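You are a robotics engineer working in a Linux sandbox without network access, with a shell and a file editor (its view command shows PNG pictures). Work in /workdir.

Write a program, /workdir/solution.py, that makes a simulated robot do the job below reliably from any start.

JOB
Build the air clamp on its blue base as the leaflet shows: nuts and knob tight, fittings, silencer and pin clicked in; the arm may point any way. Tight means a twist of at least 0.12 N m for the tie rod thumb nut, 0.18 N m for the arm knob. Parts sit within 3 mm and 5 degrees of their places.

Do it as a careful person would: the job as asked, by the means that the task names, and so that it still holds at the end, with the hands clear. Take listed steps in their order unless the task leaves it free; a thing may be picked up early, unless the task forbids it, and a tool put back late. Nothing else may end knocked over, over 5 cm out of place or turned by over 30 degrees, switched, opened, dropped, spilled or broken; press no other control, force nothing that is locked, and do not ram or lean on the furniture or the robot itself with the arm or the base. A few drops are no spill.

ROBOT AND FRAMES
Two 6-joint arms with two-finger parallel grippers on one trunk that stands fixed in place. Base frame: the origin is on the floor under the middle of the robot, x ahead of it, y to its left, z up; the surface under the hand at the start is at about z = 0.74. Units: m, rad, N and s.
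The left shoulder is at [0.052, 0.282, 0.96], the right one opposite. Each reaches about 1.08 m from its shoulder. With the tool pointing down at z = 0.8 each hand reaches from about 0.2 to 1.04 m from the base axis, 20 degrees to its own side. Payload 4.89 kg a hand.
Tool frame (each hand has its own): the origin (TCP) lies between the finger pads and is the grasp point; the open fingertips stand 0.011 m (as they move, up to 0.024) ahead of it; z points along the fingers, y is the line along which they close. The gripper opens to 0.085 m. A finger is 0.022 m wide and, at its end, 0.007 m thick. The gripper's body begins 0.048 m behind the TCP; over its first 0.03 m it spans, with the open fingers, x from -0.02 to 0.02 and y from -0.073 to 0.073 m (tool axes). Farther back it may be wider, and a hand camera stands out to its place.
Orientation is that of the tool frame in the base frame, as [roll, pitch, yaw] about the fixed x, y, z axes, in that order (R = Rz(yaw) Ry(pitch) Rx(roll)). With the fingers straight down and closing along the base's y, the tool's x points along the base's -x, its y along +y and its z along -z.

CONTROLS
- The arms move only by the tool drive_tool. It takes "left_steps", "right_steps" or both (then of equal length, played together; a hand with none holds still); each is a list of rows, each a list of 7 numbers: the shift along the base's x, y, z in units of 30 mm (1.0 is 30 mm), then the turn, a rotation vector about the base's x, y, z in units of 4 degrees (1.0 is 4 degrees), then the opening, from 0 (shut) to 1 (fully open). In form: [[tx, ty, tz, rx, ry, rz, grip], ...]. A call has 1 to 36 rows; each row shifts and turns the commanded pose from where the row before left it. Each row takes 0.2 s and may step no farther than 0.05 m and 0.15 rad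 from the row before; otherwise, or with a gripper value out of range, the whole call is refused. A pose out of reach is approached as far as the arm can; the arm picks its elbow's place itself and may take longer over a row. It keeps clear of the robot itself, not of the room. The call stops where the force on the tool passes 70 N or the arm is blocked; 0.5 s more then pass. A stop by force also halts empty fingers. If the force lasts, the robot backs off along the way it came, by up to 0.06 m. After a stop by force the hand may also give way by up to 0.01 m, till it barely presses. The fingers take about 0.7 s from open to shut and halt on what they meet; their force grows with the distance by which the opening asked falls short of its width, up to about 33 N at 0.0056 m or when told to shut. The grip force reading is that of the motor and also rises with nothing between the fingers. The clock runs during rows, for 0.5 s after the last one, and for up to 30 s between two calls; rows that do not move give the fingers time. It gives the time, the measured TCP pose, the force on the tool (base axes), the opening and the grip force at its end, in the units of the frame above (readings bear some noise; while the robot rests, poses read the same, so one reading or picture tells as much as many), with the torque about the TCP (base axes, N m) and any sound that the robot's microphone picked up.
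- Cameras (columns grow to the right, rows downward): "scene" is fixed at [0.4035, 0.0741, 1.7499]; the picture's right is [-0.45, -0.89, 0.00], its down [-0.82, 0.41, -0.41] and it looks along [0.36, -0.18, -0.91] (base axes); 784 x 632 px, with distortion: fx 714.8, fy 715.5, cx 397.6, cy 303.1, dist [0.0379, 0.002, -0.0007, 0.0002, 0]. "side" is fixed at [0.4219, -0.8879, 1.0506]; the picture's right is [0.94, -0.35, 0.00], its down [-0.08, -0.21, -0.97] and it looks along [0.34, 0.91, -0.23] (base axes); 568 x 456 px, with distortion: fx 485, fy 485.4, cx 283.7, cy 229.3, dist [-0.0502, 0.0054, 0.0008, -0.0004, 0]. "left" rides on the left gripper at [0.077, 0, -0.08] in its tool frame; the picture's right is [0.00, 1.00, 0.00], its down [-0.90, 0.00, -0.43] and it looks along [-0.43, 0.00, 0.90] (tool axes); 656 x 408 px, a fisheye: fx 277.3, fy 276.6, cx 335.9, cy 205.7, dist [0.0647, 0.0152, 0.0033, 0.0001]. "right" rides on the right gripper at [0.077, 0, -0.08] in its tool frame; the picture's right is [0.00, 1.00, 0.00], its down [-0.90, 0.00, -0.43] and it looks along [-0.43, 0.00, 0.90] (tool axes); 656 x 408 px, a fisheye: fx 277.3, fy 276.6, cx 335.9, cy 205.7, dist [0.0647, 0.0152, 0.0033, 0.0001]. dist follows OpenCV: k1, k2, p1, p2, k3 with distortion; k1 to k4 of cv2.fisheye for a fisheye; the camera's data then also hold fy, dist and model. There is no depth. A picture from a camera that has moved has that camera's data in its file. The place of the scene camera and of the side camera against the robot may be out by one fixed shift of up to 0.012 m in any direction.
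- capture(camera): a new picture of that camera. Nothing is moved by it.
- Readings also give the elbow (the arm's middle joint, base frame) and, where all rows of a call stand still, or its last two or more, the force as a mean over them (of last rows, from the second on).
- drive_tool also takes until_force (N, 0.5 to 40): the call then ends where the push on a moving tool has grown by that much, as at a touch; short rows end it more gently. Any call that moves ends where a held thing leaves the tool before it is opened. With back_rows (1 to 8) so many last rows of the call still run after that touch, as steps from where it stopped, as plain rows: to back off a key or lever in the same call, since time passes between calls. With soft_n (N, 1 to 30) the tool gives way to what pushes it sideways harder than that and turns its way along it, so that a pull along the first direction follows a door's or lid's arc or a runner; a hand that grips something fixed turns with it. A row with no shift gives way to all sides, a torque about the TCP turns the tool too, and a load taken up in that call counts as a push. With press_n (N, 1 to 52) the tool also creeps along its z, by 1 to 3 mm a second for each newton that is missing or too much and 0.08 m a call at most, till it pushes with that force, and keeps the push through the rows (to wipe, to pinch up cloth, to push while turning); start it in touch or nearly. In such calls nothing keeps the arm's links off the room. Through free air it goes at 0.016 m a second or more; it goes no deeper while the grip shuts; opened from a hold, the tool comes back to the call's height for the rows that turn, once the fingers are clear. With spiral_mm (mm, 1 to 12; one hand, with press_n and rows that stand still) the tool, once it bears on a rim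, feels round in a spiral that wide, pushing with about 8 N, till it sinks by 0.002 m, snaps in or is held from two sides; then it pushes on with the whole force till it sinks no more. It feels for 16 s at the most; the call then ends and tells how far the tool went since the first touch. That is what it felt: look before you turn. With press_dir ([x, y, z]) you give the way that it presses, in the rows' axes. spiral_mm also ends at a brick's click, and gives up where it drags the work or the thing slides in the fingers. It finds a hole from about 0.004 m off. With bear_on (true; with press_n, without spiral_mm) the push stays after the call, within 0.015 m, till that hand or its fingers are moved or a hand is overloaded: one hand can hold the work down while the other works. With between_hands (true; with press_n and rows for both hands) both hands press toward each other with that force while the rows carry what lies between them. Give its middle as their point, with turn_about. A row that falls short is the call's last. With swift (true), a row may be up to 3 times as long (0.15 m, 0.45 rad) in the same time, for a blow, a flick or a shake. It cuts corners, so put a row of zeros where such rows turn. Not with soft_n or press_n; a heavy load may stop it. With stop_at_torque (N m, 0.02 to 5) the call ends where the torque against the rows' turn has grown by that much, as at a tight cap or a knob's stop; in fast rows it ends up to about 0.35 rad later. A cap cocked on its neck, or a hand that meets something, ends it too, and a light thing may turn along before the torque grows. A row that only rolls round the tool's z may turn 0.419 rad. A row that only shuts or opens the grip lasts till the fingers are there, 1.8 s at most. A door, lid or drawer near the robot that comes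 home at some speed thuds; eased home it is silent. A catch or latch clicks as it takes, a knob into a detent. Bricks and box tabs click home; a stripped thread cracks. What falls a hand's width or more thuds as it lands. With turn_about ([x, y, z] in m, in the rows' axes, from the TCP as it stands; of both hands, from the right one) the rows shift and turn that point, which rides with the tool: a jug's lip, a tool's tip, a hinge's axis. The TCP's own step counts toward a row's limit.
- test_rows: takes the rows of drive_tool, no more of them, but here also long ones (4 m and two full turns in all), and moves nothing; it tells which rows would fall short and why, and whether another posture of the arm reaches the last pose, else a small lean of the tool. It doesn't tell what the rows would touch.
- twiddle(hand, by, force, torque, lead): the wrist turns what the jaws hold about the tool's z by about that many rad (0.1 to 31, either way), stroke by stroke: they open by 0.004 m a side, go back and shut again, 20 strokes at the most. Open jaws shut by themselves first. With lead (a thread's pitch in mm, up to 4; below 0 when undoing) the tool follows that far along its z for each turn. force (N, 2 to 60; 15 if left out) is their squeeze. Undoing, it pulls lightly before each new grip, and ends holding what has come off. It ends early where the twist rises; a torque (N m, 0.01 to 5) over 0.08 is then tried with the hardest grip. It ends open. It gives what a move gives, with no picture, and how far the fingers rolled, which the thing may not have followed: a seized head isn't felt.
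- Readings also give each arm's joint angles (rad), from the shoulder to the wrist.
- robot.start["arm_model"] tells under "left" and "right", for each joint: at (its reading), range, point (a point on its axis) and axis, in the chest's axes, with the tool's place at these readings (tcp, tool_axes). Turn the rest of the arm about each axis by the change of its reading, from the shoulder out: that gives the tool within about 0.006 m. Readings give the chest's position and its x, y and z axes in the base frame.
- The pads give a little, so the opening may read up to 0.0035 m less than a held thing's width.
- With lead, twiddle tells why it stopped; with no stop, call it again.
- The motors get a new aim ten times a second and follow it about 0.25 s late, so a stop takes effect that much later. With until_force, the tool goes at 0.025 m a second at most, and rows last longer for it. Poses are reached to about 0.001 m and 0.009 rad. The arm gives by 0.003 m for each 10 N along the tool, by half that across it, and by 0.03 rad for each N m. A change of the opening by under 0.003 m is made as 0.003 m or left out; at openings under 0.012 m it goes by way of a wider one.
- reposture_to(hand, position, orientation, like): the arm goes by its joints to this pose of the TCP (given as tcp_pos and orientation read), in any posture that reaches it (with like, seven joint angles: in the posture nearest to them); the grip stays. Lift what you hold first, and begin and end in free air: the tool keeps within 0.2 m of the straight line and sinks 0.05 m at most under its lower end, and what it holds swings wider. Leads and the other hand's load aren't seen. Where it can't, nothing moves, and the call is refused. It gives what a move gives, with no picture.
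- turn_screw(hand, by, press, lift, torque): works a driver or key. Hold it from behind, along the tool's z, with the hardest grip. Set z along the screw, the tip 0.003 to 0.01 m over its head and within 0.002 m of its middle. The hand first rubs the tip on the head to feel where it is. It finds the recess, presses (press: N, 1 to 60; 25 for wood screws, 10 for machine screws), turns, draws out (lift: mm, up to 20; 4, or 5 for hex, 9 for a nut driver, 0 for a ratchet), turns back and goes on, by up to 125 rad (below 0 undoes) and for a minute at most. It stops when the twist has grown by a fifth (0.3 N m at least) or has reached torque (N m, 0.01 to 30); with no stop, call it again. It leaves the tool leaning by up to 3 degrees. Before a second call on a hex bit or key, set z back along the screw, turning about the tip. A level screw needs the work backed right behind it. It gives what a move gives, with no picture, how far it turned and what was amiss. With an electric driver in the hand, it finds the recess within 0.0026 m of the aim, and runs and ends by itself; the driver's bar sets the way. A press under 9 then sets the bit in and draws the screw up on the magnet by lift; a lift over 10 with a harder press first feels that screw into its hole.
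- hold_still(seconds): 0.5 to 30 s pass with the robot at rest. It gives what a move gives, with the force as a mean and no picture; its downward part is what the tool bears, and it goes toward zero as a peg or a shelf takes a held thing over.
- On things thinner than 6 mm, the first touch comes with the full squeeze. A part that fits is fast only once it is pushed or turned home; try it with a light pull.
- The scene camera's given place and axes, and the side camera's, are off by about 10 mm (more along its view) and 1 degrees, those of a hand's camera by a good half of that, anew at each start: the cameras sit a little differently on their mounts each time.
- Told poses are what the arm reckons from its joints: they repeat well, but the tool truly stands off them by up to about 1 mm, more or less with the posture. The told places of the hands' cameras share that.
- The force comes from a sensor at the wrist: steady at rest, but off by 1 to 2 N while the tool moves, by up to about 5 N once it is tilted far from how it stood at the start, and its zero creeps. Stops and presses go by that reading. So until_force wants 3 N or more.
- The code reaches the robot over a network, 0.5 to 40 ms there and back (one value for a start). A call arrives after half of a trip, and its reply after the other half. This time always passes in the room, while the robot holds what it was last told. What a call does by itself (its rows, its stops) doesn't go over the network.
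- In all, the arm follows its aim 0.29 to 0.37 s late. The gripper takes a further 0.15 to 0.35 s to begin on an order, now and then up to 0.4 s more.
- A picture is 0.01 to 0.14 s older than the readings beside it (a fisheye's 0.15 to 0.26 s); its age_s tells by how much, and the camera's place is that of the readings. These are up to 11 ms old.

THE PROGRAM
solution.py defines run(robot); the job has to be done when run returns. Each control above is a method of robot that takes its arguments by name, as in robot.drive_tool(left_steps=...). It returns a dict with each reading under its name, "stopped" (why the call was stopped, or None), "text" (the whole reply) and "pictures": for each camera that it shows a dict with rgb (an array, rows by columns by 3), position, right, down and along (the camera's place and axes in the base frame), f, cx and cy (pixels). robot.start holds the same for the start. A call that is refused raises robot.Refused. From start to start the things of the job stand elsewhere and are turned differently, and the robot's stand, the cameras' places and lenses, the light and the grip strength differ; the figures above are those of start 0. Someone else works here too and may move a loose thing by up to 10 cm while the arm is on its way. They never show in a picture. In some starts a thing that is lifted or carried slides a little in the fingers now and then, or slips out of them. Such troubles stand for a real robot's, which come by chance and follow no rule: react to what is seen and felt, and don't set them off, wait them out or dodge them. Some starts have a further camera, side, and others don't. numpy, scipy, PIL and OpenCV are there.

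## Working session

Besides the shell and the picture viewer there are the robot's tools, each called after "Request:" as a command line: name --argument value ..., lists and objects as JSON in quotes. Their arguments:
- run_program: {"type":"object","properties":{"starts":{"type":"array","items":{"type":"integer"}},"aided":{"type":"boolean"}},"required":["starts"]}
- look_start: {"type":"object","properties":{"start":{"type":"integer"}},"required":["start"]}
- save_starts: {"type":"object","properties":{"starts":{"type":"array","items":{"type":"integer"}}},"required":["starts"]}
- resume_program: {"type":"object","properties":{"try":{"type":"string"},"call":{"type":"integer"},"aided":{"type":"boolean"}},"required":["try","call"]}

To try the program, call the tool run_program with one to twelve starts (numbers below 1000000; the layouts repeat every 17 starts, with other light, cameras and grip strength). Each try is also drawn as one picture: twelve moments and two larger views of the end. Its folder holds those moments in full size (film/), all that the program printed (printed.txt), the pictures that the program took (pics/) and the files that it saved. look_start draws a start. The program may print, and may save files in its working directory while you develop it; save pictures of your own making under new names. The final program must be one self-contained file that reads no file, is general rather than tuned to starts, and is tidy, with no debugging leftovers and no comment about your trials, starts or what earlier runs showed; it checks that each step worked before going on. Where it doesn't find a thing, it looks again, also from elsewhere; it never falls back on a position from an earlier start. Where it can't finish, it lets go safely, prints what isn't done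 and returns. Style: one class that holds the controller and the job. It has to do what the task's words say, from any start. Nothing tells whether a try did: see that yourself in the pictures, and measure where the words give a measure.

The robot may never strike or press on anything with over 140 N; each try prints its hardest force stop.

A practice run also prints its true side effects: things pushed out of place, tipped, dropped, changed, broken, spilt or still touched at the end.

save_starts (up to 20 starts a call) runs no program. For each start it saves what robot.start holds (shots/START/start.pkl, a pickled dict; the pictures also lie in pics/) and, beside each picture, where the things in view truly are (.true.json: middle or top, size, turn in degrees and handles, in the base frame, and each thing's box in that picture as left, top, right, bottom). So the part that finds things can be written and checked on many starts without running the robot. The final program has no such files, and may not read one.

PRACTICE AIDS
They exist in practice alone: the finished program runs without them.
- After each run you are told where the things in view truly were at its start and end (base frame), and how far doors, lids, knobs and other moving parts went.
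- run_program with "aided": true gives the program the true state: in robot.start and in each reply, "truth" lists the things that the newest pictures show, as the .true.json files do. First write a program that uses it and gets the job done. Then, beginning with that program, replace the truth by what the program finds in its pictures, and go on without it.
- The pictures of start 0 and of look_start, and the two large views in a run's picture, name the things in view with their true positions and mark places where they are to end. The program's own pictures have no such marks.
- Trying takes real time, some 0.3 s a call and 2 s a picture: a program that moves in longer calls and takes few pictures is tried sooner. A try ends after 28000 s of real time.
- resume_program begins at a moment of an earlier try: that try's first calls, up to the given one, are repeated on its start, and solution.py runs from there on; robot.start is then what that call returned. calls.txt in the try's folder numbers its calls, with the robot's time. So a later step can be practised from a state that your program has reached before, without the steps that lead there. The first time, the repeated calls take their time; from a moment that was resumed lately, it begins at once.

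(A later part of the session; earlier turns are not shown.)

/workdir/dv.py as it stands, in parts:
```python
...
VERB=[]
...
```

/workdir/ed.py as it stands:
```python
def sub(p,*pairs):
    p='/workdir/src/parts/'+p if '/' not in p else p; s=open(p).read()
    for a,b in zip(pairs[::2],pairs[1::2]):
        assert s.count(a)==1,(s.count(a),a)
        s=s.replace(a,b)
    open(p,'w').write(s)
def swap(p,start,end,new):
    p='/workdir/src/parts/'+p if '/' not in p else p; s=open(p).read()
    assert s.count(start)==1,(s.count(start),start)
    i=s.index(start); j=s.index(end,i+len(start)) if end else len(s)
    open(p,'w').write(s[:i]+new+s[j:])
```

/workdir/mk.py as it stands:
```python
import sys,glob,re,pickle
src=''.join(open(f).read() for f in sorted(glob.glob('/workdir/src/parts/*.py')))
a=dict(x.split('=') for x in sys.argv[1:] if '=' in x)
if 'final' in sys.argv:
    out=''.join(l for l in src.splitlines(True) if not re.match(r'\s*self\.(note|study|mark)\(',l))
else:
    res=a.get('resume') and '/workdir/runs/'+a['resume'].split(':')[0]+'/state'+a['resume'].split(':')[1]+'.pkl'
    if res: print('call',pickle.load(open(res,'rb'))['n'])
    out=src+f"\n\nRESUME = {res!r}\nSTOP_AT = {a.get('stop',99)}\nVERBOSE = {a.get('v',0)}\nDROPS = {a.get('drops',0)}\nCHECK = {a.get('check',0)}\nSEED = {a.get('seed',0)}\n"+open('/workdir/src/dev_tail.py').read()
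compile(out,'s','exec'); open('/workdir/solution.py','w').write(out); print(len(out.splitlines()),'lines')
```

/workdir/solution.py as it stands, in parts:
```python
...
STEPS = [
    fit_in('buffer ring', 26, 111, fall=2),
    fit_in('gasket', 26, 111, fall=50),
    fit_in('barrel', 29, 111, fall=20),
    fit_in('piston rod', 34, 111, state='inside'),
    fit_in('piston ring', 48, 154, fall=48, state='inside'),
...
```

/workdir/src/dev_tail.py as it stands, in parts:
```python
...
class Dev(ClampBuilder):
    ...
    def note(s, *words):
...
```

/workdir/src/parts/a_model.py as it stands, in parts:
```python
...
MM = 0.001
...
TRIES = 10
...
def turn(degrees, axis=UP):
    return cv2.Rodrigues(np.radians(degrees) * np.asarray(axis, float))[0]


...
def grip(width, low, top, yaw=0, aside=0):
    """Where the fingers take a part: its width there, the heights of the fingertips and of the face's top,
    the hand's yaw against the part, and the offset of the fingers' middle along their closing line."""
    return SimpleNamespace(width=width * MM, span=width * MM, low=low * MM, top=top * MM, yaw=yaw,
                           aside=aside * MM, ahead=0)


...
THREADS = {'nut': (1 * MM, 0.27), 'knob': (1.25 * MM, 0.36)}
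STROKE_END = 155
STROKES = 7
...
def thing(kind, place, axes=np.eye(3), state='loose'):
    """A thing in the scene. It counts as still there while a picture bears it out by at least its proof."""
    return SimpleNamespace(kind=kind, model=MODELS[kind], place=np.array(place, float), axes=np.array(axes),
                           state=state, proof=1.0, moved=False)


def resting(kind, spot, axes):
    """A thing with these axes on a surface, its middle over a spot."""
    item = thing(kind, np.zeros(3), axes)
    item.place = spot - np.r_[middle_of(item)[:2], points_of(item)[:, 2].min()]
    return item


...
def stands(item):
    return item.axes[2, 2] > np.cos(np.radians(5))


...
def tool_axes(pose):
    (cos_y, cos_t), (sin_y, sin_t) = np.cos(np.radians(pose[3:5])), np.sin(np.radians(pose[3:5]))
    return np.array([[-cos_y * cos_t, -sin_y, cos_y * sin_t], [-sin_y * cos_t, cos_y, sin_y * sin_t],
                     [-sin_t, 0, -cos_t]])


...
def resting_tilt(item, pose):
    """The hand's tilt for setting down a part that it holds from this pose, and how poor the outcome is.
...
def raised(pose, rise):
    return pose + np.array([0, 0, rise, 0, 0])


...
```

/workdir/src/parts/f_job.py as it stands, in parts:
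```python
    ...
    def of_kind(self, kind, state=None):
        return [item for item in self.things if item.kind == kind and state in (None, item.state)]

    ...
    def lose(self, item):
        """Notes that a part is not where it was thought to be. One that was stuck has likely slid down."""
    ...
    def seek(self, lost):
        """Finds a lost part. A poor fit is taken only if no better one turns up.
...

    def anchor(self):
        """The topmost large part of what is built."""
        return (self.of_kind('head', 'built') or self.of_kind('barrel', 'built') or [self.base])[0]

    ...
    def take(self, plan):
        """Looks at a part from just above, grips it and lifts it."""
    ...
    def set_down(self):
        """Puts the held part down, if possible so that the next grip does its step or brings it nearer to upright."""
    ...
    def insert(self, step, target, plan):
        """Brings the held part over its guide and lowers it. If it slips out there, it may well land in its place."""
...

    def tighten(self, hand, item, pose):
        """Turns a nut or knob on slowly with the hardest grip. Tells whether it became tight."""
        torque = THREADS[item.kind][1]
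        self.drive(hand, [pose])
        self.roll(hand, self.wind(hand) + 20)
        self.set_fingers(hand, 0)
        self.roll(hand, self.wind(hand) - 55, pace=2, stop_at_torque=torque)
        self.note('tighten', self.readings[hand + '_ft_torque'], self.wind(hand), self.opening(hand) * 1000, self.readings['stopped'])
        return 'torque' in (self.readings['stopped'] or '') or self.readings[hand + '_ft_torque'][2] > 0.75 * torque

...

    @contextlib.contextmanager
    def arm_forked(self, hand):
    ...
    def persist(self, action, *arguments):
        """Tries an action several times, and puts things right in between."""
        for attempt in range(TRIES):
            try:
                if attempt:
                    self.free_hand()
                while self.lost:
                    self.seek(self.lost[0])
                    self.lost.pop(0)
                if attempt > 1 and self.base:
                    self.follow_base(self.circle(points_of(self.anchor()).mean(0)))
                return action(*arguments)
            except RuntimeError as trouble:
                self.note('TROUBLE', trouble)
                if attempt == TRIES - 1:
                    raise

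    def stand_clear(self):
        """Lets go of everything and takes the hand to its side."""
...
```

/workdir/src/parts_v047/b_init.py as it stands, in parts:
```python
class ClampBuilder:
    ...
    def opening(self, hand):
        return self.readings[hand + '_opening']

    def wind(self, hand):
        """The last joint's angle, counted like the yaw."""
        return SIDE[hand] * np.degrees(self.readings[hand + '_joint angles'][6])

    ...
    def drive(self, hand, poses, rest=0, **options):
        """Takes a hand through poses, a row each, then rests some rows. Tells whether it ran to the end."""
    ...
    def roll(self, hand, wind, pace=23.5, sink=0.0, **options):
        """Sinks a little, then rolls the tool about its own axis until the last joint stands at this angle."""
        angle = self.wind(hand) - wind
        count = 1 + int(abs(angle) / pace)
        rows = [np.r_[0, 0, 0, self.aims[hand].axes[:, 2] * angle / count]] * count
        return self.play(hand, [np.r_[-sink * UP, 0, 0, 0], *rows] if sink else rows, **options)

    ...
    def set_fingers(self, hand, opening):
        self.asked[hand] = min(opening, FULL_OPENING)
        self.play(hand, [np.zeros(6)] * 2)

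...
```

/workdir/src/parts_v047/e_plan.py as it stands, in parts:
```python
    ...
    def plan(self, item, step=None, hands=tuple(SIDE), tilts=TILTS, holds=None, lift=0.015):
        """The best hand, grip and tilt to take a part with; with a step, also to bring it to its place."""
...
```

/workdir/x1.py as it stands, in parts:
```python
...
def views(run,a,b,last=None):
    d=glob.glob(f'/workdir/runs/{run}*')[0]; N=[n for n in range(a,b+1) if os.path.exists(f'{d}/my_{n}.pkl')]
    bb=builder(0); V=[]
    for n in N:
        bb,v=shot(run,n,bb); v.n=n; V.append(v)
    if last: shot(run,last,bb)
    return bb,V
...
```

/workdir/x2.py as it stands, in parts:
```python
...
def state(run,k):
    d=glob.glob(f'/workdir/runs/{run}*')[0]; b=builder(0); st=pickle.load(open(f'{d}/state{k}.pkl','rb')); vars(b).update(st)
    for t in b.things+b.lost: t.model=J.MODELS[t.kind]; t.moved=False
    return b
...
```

```bash
cd /workdir; for r in runs/047_start9[1-6] runs/048_start111; do echo "$r: "; awk '/STEP 10/{f=1} /STEP 14/{f=0} f' $r/log.txt | grep "tighten\|STEP" | sed -e 's/^\[[^]]*\]//; s/  */ /g; s/=== STEP \([0-9]*\).*/\n\1/; s/tighten \[[^,]*,[^,]*, \([^]]*\)\]/\1/; s/stopped in row \([0-9]*\).*/STOP\1/' | tr '\n' '|' | sed 's/||/\n/g'; echo; done
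```

```text
runs/047_start91: 
 |10| -0.1 -0.17 14.70 STOP23| |11| -0.19 -38.79 14.70 STOP14| |12| -0.1 13.58 14.70 STOP14| |13| -0.06 -42.80 15.60 STOP12|
runs/047_start92: 
 |10| -0.08 42.80 15.70 STOP15| |11| -0.07 -31.11 14.70 STOP21| |12| -0.1 23.49 14.70 STOP22| |13| -0.1 -10.20 14.70 STOP9|
runs/047_start93: 
 |10| -0.04 7.62 15.60 STOP13| |11| -0.03 0.69 15.60 STOP7| |12| -0.15 17.30 15.00 STOP25| |13| -0.15 -13.41 15.00 STOP11|
runs/047_start94: 
 |10| 0.13 -24.69 14.70 None| -0.03 15.13 15.30 STOP9| |11| 0.05 -44.29 15.30 STOP28| |12| 0.0 39.30 14.70 STOP14| |13| 0.02 -35.92 15.30 STOP22|
runs/047_start95: 
 |10| -0.04 -3.72 14.70 STOP21| |11| -0.01 -66.00 15.30 STOP22| |12| 0.26 -77.92 15.30 None| |13| -0.02 -13.69 15.30 STOP12|
runs/047_start96: 
 |10| -0.05 4.30 14.80 STOP18| |11| 0.02 -48.01 15.20 STOP14| |12| -0.03 -4.93 14.80 STOP20| |13| -0.04 -71.62 14.80 STOP23|
runs/048_start111: 
 |10| -0.02 17.02 14.70 STOP8| |11| 0.06 -43.60 15.20 STOP28| |12| -0.04 39.82 14.70 STOP15| |13| 0.0 -38.62 15.20 STOP24|
```

```bash
cd /workdir; grep -il "crack\|stripp" runs/*/log.txt runs/*/printed.txt runs/*/calls.txt 2>/dev/null | head; for r in runs/048_start1*; do grep -h "TWIST" $r/log.txt $r/printed.txt | cut -c1-200 | head -5; done | head -50; grep -h "gripper_force\|] stroke" runs/047_start9*/log.txt | head -8 | cut -c1-160
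```

```text
TWIST [('nut', [0.14, 0.17, 0.14, 0.12, 0.08]), ('nut', [0.06, 0.04, 0.05, 0.04, -0.04]), ('nut', None), ('nut', None), ('knob', [0.17, 0.16, 0.09, 0.22, 0.26])]
TWIST [('nut', None), ('nut', None), ('nut', [0.06, 0.07, 0.05, 0.01, 0.0]), ('nut', [0.2, 0.18, 0.19, 0.18, 0.21]), ('knob', [0.16, 0.23, 0.21, 0.19, 0.12])]
TWIST [('nut', [0.17, 0.22, 0.14, 0.21, 0.25]), ('nut', [0.15, 0.11, 0.1, 0.09, 0.11]), ('nut', None), ('nut', None), ('knob', [0.14, 0.17, 0.14, 0.12, 0.24])]
TWIST [('nut', [0.17, 0.18, 0.21, 0.23, 0.24]), ('nut', [0.23, 0.21, 0.21, 0.23, 0.21]), ('nut', None), ('nut', None), ('knob', [0.23, 0.28, 0.28, 0.33, 0.28])]
TWIST [('nut', [0.21, 0.22, 0.22, 0.17, 0.27]), ('nut', [0.17, 0.15, 0.17, 0.16, 0.19]), ('nut', None), ('nut', None), ('knob', [0.14, 0.11, 0.22, 0.26, 0.25])]
TWIST [('nut', None), ('nut', [0.06, 0.09, 0.06, 0.04, 0.01]), ('nut', [0.18, 0.11, 0.15, 0.16, 0.12]), ('nut', None), ('knob', [0.15, 0.15, 0.1, 0.19, 0.22])]
TWIST [('nut', None), ('nut', [0.06, 0.03, 0.03, 0.02, 0.01]), ('nut', None), ('nut', [-0.02, 0.03, 0.06, 0.12, 0.15]), ('knob', [0.15, 0.25, 0.26, 0.25, 0.28])]
TWIST [('nut', [0.13, 0.14, 0.16, 0.24, 0.28]), ('nut', [0.04, 0.12, 0.18, 0.17, 0.25]), ('nut', None), ('nut', None), ('knob', [0.26, 0.26, 0.31, 0.27, 0.25])]
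TWIST [('nut', None), ('nut', None), ('nut', [0.16, 0.13, 0.15, 0.15, 0.12]), ('nut', [0.13, 0.14, 0.14, 0.12, 0.11]), ('knob', [0.2, 0.3, 0.32, 0.31, 0.37])]
[239 522s r655] stroke 0.86 14.70 9.10 [-0.2, 1.0, -0.3] [-0.02, 0.04, 0.03]
[243 532s r685] stroke 1.72 15.20 8.60 [-0.2, 0.4, 0.2] [-0.01, 0.02, 0.05]
[247 542s r707] stroke 2.58 15.60 11.50 [-0.2, 0.7, -0.3] [-0.03, 0.01, 0.02]
[251 552s r729] stroke 3.44 15.60 11.90 [-0.5, 0.6, -0.3] [-0.01, -0.03, 0.04]
[255 562s r753] stroke 4.31 16.10 15.40 [-0.3, 0.8, -0.3] [-0.07, -0.05, 0.03]
[259 573s r785] stroke 5.17 16.10 12.10 [-0.6, 0.6, -0.2] [-0.02, -0.04, 0.02]
[263 583s r812] stroke 6.03 14.70 8.70 [-0.2, 0.4, 0.0] [-0.01, 0.05, 0.09]
[291 637s r877] stroke 0.86 14.70 7.60 [1.3, 2.7, -0.4] [-0.02, -0.06, 0.03]
```

```bash
cd /workdir; cat > /tmp/e2.py <<'E'
import sys; sys.path.insert(0,'/workdir')
from ed import *
swap('f_job.py','    def tighten(self, hand, item, pose):','    @contextlib.contextmanager','''    def tighten(self, plan, pose, level, back):
        """Levels the hand, reaches back by an angle and turns a nut or knob on slowly with the hardest grip.

        Tells whether it became tight.
        """
        hand, (_, torque) = plan.hand, THREADS[plan.item.kind]
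        self.roll(hand, level)
        self.drive(hand, [pose])
        self.roll(hand, self.wind(hand) + back)
        self.set_fingers(hand, 0)
        self.roll(hand, self.wind(hand) - 55, pace=2, stop_at_torque=torque)
        self.note('tighten', self.readings[hand + '_ft_torque'], self.wind(hand), self.opening(hand) * 1000, self.readings['stopped'], self.readings.get('heard'))
        tight = 'torque' in (self.readings['stopped'] or '') or self.readings[hand + '_ft_torque'][2] > 0.75 * torque
        self.set_fingers(hand, plan.hold.width + 0.008)
        return tight

    def turn_down(self, plan):
        """Runs a nut or knob down its thread with a light grip, stroke by stroke, and tightens it.

        Its facets make the twist waver, so a last stroke from another angle makes sure.
        """
        hand, item, width, (lead, _) = plan.hand, plan.item, plan.hold.width, THREADS[plan.item.kind]
        level, sunk, travelled = self.wind(hand), 0.0, 0.0
        try:
            for stroke in range(1, 2 * STROKES):
                sink = min(travelled, 4 * MM) - sunk
                self.roll(hand, STROKE_END, sink=sink)
                sunk += sink
                self.set_fingers(hand, width - 3 * MM)
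                if self.opening(hand) < width - 2.4 * MM:
                    self.lose(item)
                    raise RuntimeError(f'the {item.kind} is not on its thread')
                free = self.roll(hand, -STROKE_END, stop_at_torque=0.08)
                travelled += lead * (STROKE_END - self.wind(hand)) / 360
                self.note('stroke', travelled * 1000, self.opening(hand) * 1000, self.readings[hand + '_gripper_force'], self.readings[hand + '_ft_force'], self.readings[hand + '_ft_torque'])
                self.set_fingers(hand, width + 0.008)
                if (not free or stroke >= STROKES) and self.tighten(plan, raised(plan.take, -sunk), level, 20):
                    self.tighten(plan, raised(plan.take, -sunk), level, 40)
                    return
            raise RuntimeError(f'the {item.kind} does not become tight')
        finally:
            if self.asked[hand] < width:
                self.set_fingers(hand, width + 0.008)
            self.roll(hand, level)

''')
E
python /tmp/e2.py
cat > /tmp/q2.py <<'E'
import sys; sys.path.insert(0,'/workdir')
from x2 import *
VERB.append(1)
b=state('048_start117',14); b.tried=[]
arm=b.of_kind('arm')[0]
r=J.resting('arm',(.683,-.11,.74),J.turn(22.7)@J.turn(180,(0,1,0))); arm.place,arm.axes=r.place,r.axes
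for k in range(4):
    if J.stands(arm): print('stands'); break
    p=b.plan(arm); print('plan',p.cost,p.hand,p.take,J.resting_tilt(arm,p.take))
    ax=J.tool_axes(p.take)
    b.held=types.SimpleNamespace(item=arm,hand=p.hand,hold=p.hold,offset=(arm.place-p.take[:3])@ax,axes=ax.T@arm.axes,width=p.hold.width,seen=0)
    b.pose=lambda h:p.take; b.travel=lambda *a:0; b.feel=lambda *a:0
    b.release=lambda h:setattr(b,'held',None)
    t=time.time(); b.set_down(); print(time.time()-t, arm.place, arm.axes)
E
python /tmp/q2.py; cat fake.py | head -60
```

```text
plan 12.14010081643065 left [ 0.678 -0.112  0.767 22.7   30.   ] (np.int64(-60), np.float64(10.000000000000028))
set down arm [   0.687   -0.043    0.789 -115.     -60.   ] [ 0.423  0.906 -0.   ] 0
0.27997827529907227 [ 0.692 -0.031  0.783] [[ 0.     0.906  0.423]
 [ 0.    -0.423  0.906]
 [ 1.    -0.    -0.   ]]
plan 2.4278148840870704 left [   0.7     -0.015    0.8   -115.      30.   ] (np.int64(-60), np.float64(0.0))
set down arm [   0.688   -0.041    0.758 -115.     -60.   ] [0. 0. 1.] 5.040465470504458
0.2438502311706543 [ 0.695 -0.025  0.74 ] [[-0.423  0.906  0.   ]
 [-0.906 -0.423  0.   ]
 [ 0.     0.     1.   ]]
stands
"""kinematic stand-in robot: exercises control flow and routes offline"""
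from x2 import *
from scipy.spatial.transform import Rotation as Ro
class Fake:
    class Refused(Exception): pass
    def __init__(s,b):
        s.b=b; s.r=dict(b.readings); s.n=0; s.rows=0; s.strokes=s.flipped=0; s.yaw={}
        for h in J.SIDE:
            s.set(h,b.aims[h].place,b.aims[h].axes,0); s.r[h+'_opening']=b.asked[h]
    def set(s,h,p,R,about):
        yaw=about+J.wrap(np.degrees(np.arctan2(-R[0,1],R[1,1]))-about); s.yaw[h]=yaw
        pose=np.r_[p,yaw,np.degrees(np.arctan2(-R[2,0],-R[2,2]))]; a=J.posture(h,pose)
        q=np.zeros(7); q[0]=-J.SIDE[h]*np.radians(a.bearing); q[6]=J.SIDE[h]*np.radians(yaw-a.bearing)
        s.r.update({h+'_tcp_pos':np.array(p),h+'_orientation':Ro.from_matrix(R).as_euler('xyz'),h+'_joint angles':q})
        if a.stretch>0.812 or abs(yaw-a.bearing)>175: print('   !! reach',h,pose,a.stretch,yaw-a.bearing)
    def drive_tool(s,left_steps=None,right_steps=None,**o):
        h='left' if left_steps else 'right'; rows=np.array(left_steps or right_steps); s.n+=1; s.rows+=len(rows); b=s.b
        assert len(rows)<=36 and np.linalg.norm(rows[:,:3],axis=1).max()*.03<=.05 and rows[:,6].min()>=0 and rows[:,6].max()<=1
        s.r=dict(s.r); s.r.update(stopped=None,text='',heard='')
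        if o.get('until_force') and rows[0,6]==0 and not b.held: rows=rows[:-1]; s.r['stopped']='touch'
        if o.get('until_force') and b.held and J.STEPS[b.done].finish and rows[0,2]<0 and b.held.item.place[2]>.76 and np.linalg.norm((b.held.item.place-b.base.place)[:2])<.07:
            if b.done==13 and not s.flipped: s.flipped=1
            else: rows[:,2]*=(b.held.item.place[2]-b.target_of(J.STEPS[b.done]).place[2])/(-rows[:,2].sum()*.03); s.r['stopped']='touch'
        if o.get('stop_at_torque'):
            s.strokes+=1
            if s.strokes>=7: rows=rows[:len(rows)//2]; s.r['stopped']='torque'
            if s.strokes>=8: s.strokes=0
        if o.get('press_n'): s.r['heard']='a snap'
        for row in rows:
            R=Ro.from_euler('xyz',s.r[h+'_orientation']).as_matrix(); w=np.radians(row[3:6]*4)
            assert np.linalg.norm(w)<=.15 or (np.linalg.norm(w)<=.419 and np.linalg.norm(np.cross(w,R[:,2]))<.01),w
            s.set(h,s.r[h+'_tcp_pos']+row[:3]*.03,cv2.Rodrigues(w)[0]@R,s.yaw[h])
        g=rows[-1,6]*.085; s.r[h+'_opening']=max(g,s.width-.001) if s.width and g<s.width else g
        return s.r
def prepared(run,k=0):
    b=state(run,k)
    for t in b.things: t.proof=1
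    if not b.of_kind('arm'): b.things.append(J.thing('arm',[.7,.1,.74],J.turn(40)))
    f=b.robot=Fake(b); b.readings=f.r; f.width=0
    def wrapm(name,pre):
        g=getattr(b,name); setattr(b,name,lambda *a:(pre(*a),g(*a))[1])
    wrapm('reach_for',lambda p,*a:setattr(f,'width',p.hold.width)); wrapm('align_square',lambda *a:setattr(f,'width',.009)); wrapm('click',lambda *a:setattr(f,'width',0))
    b.look=lambda h:None; b.confirm=lambda *a:True; b.slide_seen=lambda:0; b.follow_base=b.check_seated=lambda *a:None
    b.measure_arm=lambda:b.circle(b.of_kind('arm')[0].place); b.survey=lambda:None
    b.mark=lambda:None
    b.note=lambda *w: (w[0] in('TROUBLE','shadowed','set down') or w[0]=='route' and w[1]<0) and print('  ',b.done,*w,flush=True)
    return b
if __name__=='__main__':
    for i in eval(sys.argv[1]):
        b=prepared(f'{sys.argv[2]}_start{i}'); t=time.time(); b.build(); print(i,'calls',b.robot.n,'rows',b.robot.rows,round(time.time()-t),'s',flush=True)
```

```bash
cd /workdir; cat > /tmp/e3.py <<'E'
import sys; sys.path.insert(0,'/workdir')
from ed import *
sub('f_job.py','''                if attempt == TRIES - 1:
                    raise
''','''                if attempt == TRIES - 1:
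                    raise
                print(f'Trying again, as {trouble}.')
''')
E
python /tmp/e3.py
cat > /tmp/q3.py <<'E'
import sys; sys.path.insert(0,'/workdir')
from x1 import *
VERB.append(1)
b,V=views('048_start104',182,190)
print([v.n for v in V])
rod=J.thing('piston rod',[0.802,0.026,0.761],J.turn(168.3)@J.turn(-98,(0,1,0)))
rod=J.thing('piston rod',[0.808,0.023,0.759],J.turn(-14.9)@J.turn(-98,(0,1,0)))
b.things=[t for t in b.things if t.kind!='piston rod']
b.circle=lambda *a:V; b.sweep=lambda s:V; b.done=3; b.lost=[rod]
while b.lost:
    b.seek(b.lost[0]); b.lost.pop(0)
for t in b.things:
    if t.kind in('head','piston rod','piston ring'): print(t.kind,t.place)
b.seek(J.thing('knob',b.base.place))
E
(python /tmp/q3.py > /tmp/q3.out 2>&1 &) ; python fake.py "[56]" 041 | tail; cat /tmp/q3.out; head -5 runs/047_start100/calls.txt
```

```text
   2 set down barrel [ 0.664  0.157  0.802 -0.057 30.   ] [0. 0. 1.] 0
   13 TROUBLE the nut is upside down
Trying again, as the nut is upside down.
   13 set down nut [ 0.792 -0.026  0.777 14.943 18.   ] [ 0.  0. -1.] 0
   13 set down nut [   0.791   -0.015    0.753 -105.057  -60.   ] [ 0.26   0.966 -0.   ] 9.755514102719738
   13 set down nut [  0.8    -0.006   0.766  74.943 -60.   ] [0. 0. 1.] 0
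The air clamp is built.
56 calls 493 rows 3919 64 s
1 4.1 s drive_tool
2 6.8 s drive_tool
3 6.8 s capture
4 9.2 s drive_tool
5 9.2 s capture
```

```bash
cd /workdir; sleep 15; cat /tmp/q3.out; pgrep -f q3.py
```

```text
15561
```

```bash
cd /workdir; sleep 25; cat /tmp/q3.out; pgrep -f q3.py
```

```text
15561
```

```bash
cd /workdir; kill 15561; timeout 70 python -u /tmp/q3.py 2>&1 | cut -c1-200
```

```text
[185, 187, 189]
confirm head 0.09 [-2.544 -4.363 -0.   ] -86.13038847767585
confirm piston ring 2.82 [ 0.016  0.044 -0.   ] 0.0059318197638589245
fallen piston rod [(np.float64(0.88), array([802.,  25., 758.]), 94)]
fallen piston rod [(np.float64(0.88), array([802.,  25., 758.]), 94)]
confirm piston ring 2.82 [-0.003  0.006 -0.   ] 0.004647594198038707
confirm piston rod 1.0 [-0.758  0.214  0.   ] -12.22460637509133
fallen head [(np.float64(1.98), array([704.,  78., 749.]), 0), (np.float64(0.57), array([722.,  98., 749.]), 1)]
piston ring [0.686 0.023 0.74 ]
piston rod [0.808 0.024 0.759]
head [0.704 0.078 0.74 ]
fallen knob [(np.float64(0.42), array([692.,  17., 748.]), 180), (np.float64(0.36), array([ 726., -268.,  748.]), 180)]
fallen knob []
fallen knob [(np.float64(0.37), array([ 726., -280.,  754.]), 171)]
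```

```bash
cd /workdir; cat > /tmp/e4.py <<'E'
import sys; sys.path.insert(0,'/workdir')
from ed import *
sub('f_job.py','''                while self.lost:
                    self.seek(self.lost[0])
                    self.lost.pop(0)
''','''                self.seek_all()
''','''    def anchor(self):
''','''    def seek_all(self):
        """Seeks the lost parts, and their neighbours that turn out to be lost as well."""
        for _ in STEPS:
            if self.lost:
                self.seek(self.lost[0])
                self.lost.pop(0)
        self.lost = []

    def anchor(self):
''')
E
python /tmp/e4.py; python mk.py final; cp -r src/parts src/parts_v048; awk 'length>120' solution.py | wc -l; grep -n "note\|study\|mark(\|_tb\|RESUME\|truth\|open(" solution.py; python -m pyflakes solution.py 2>&1 | head; python -c "import solution"
```

```text
1835 lines
0
python3.13: No module named pyflakes
```

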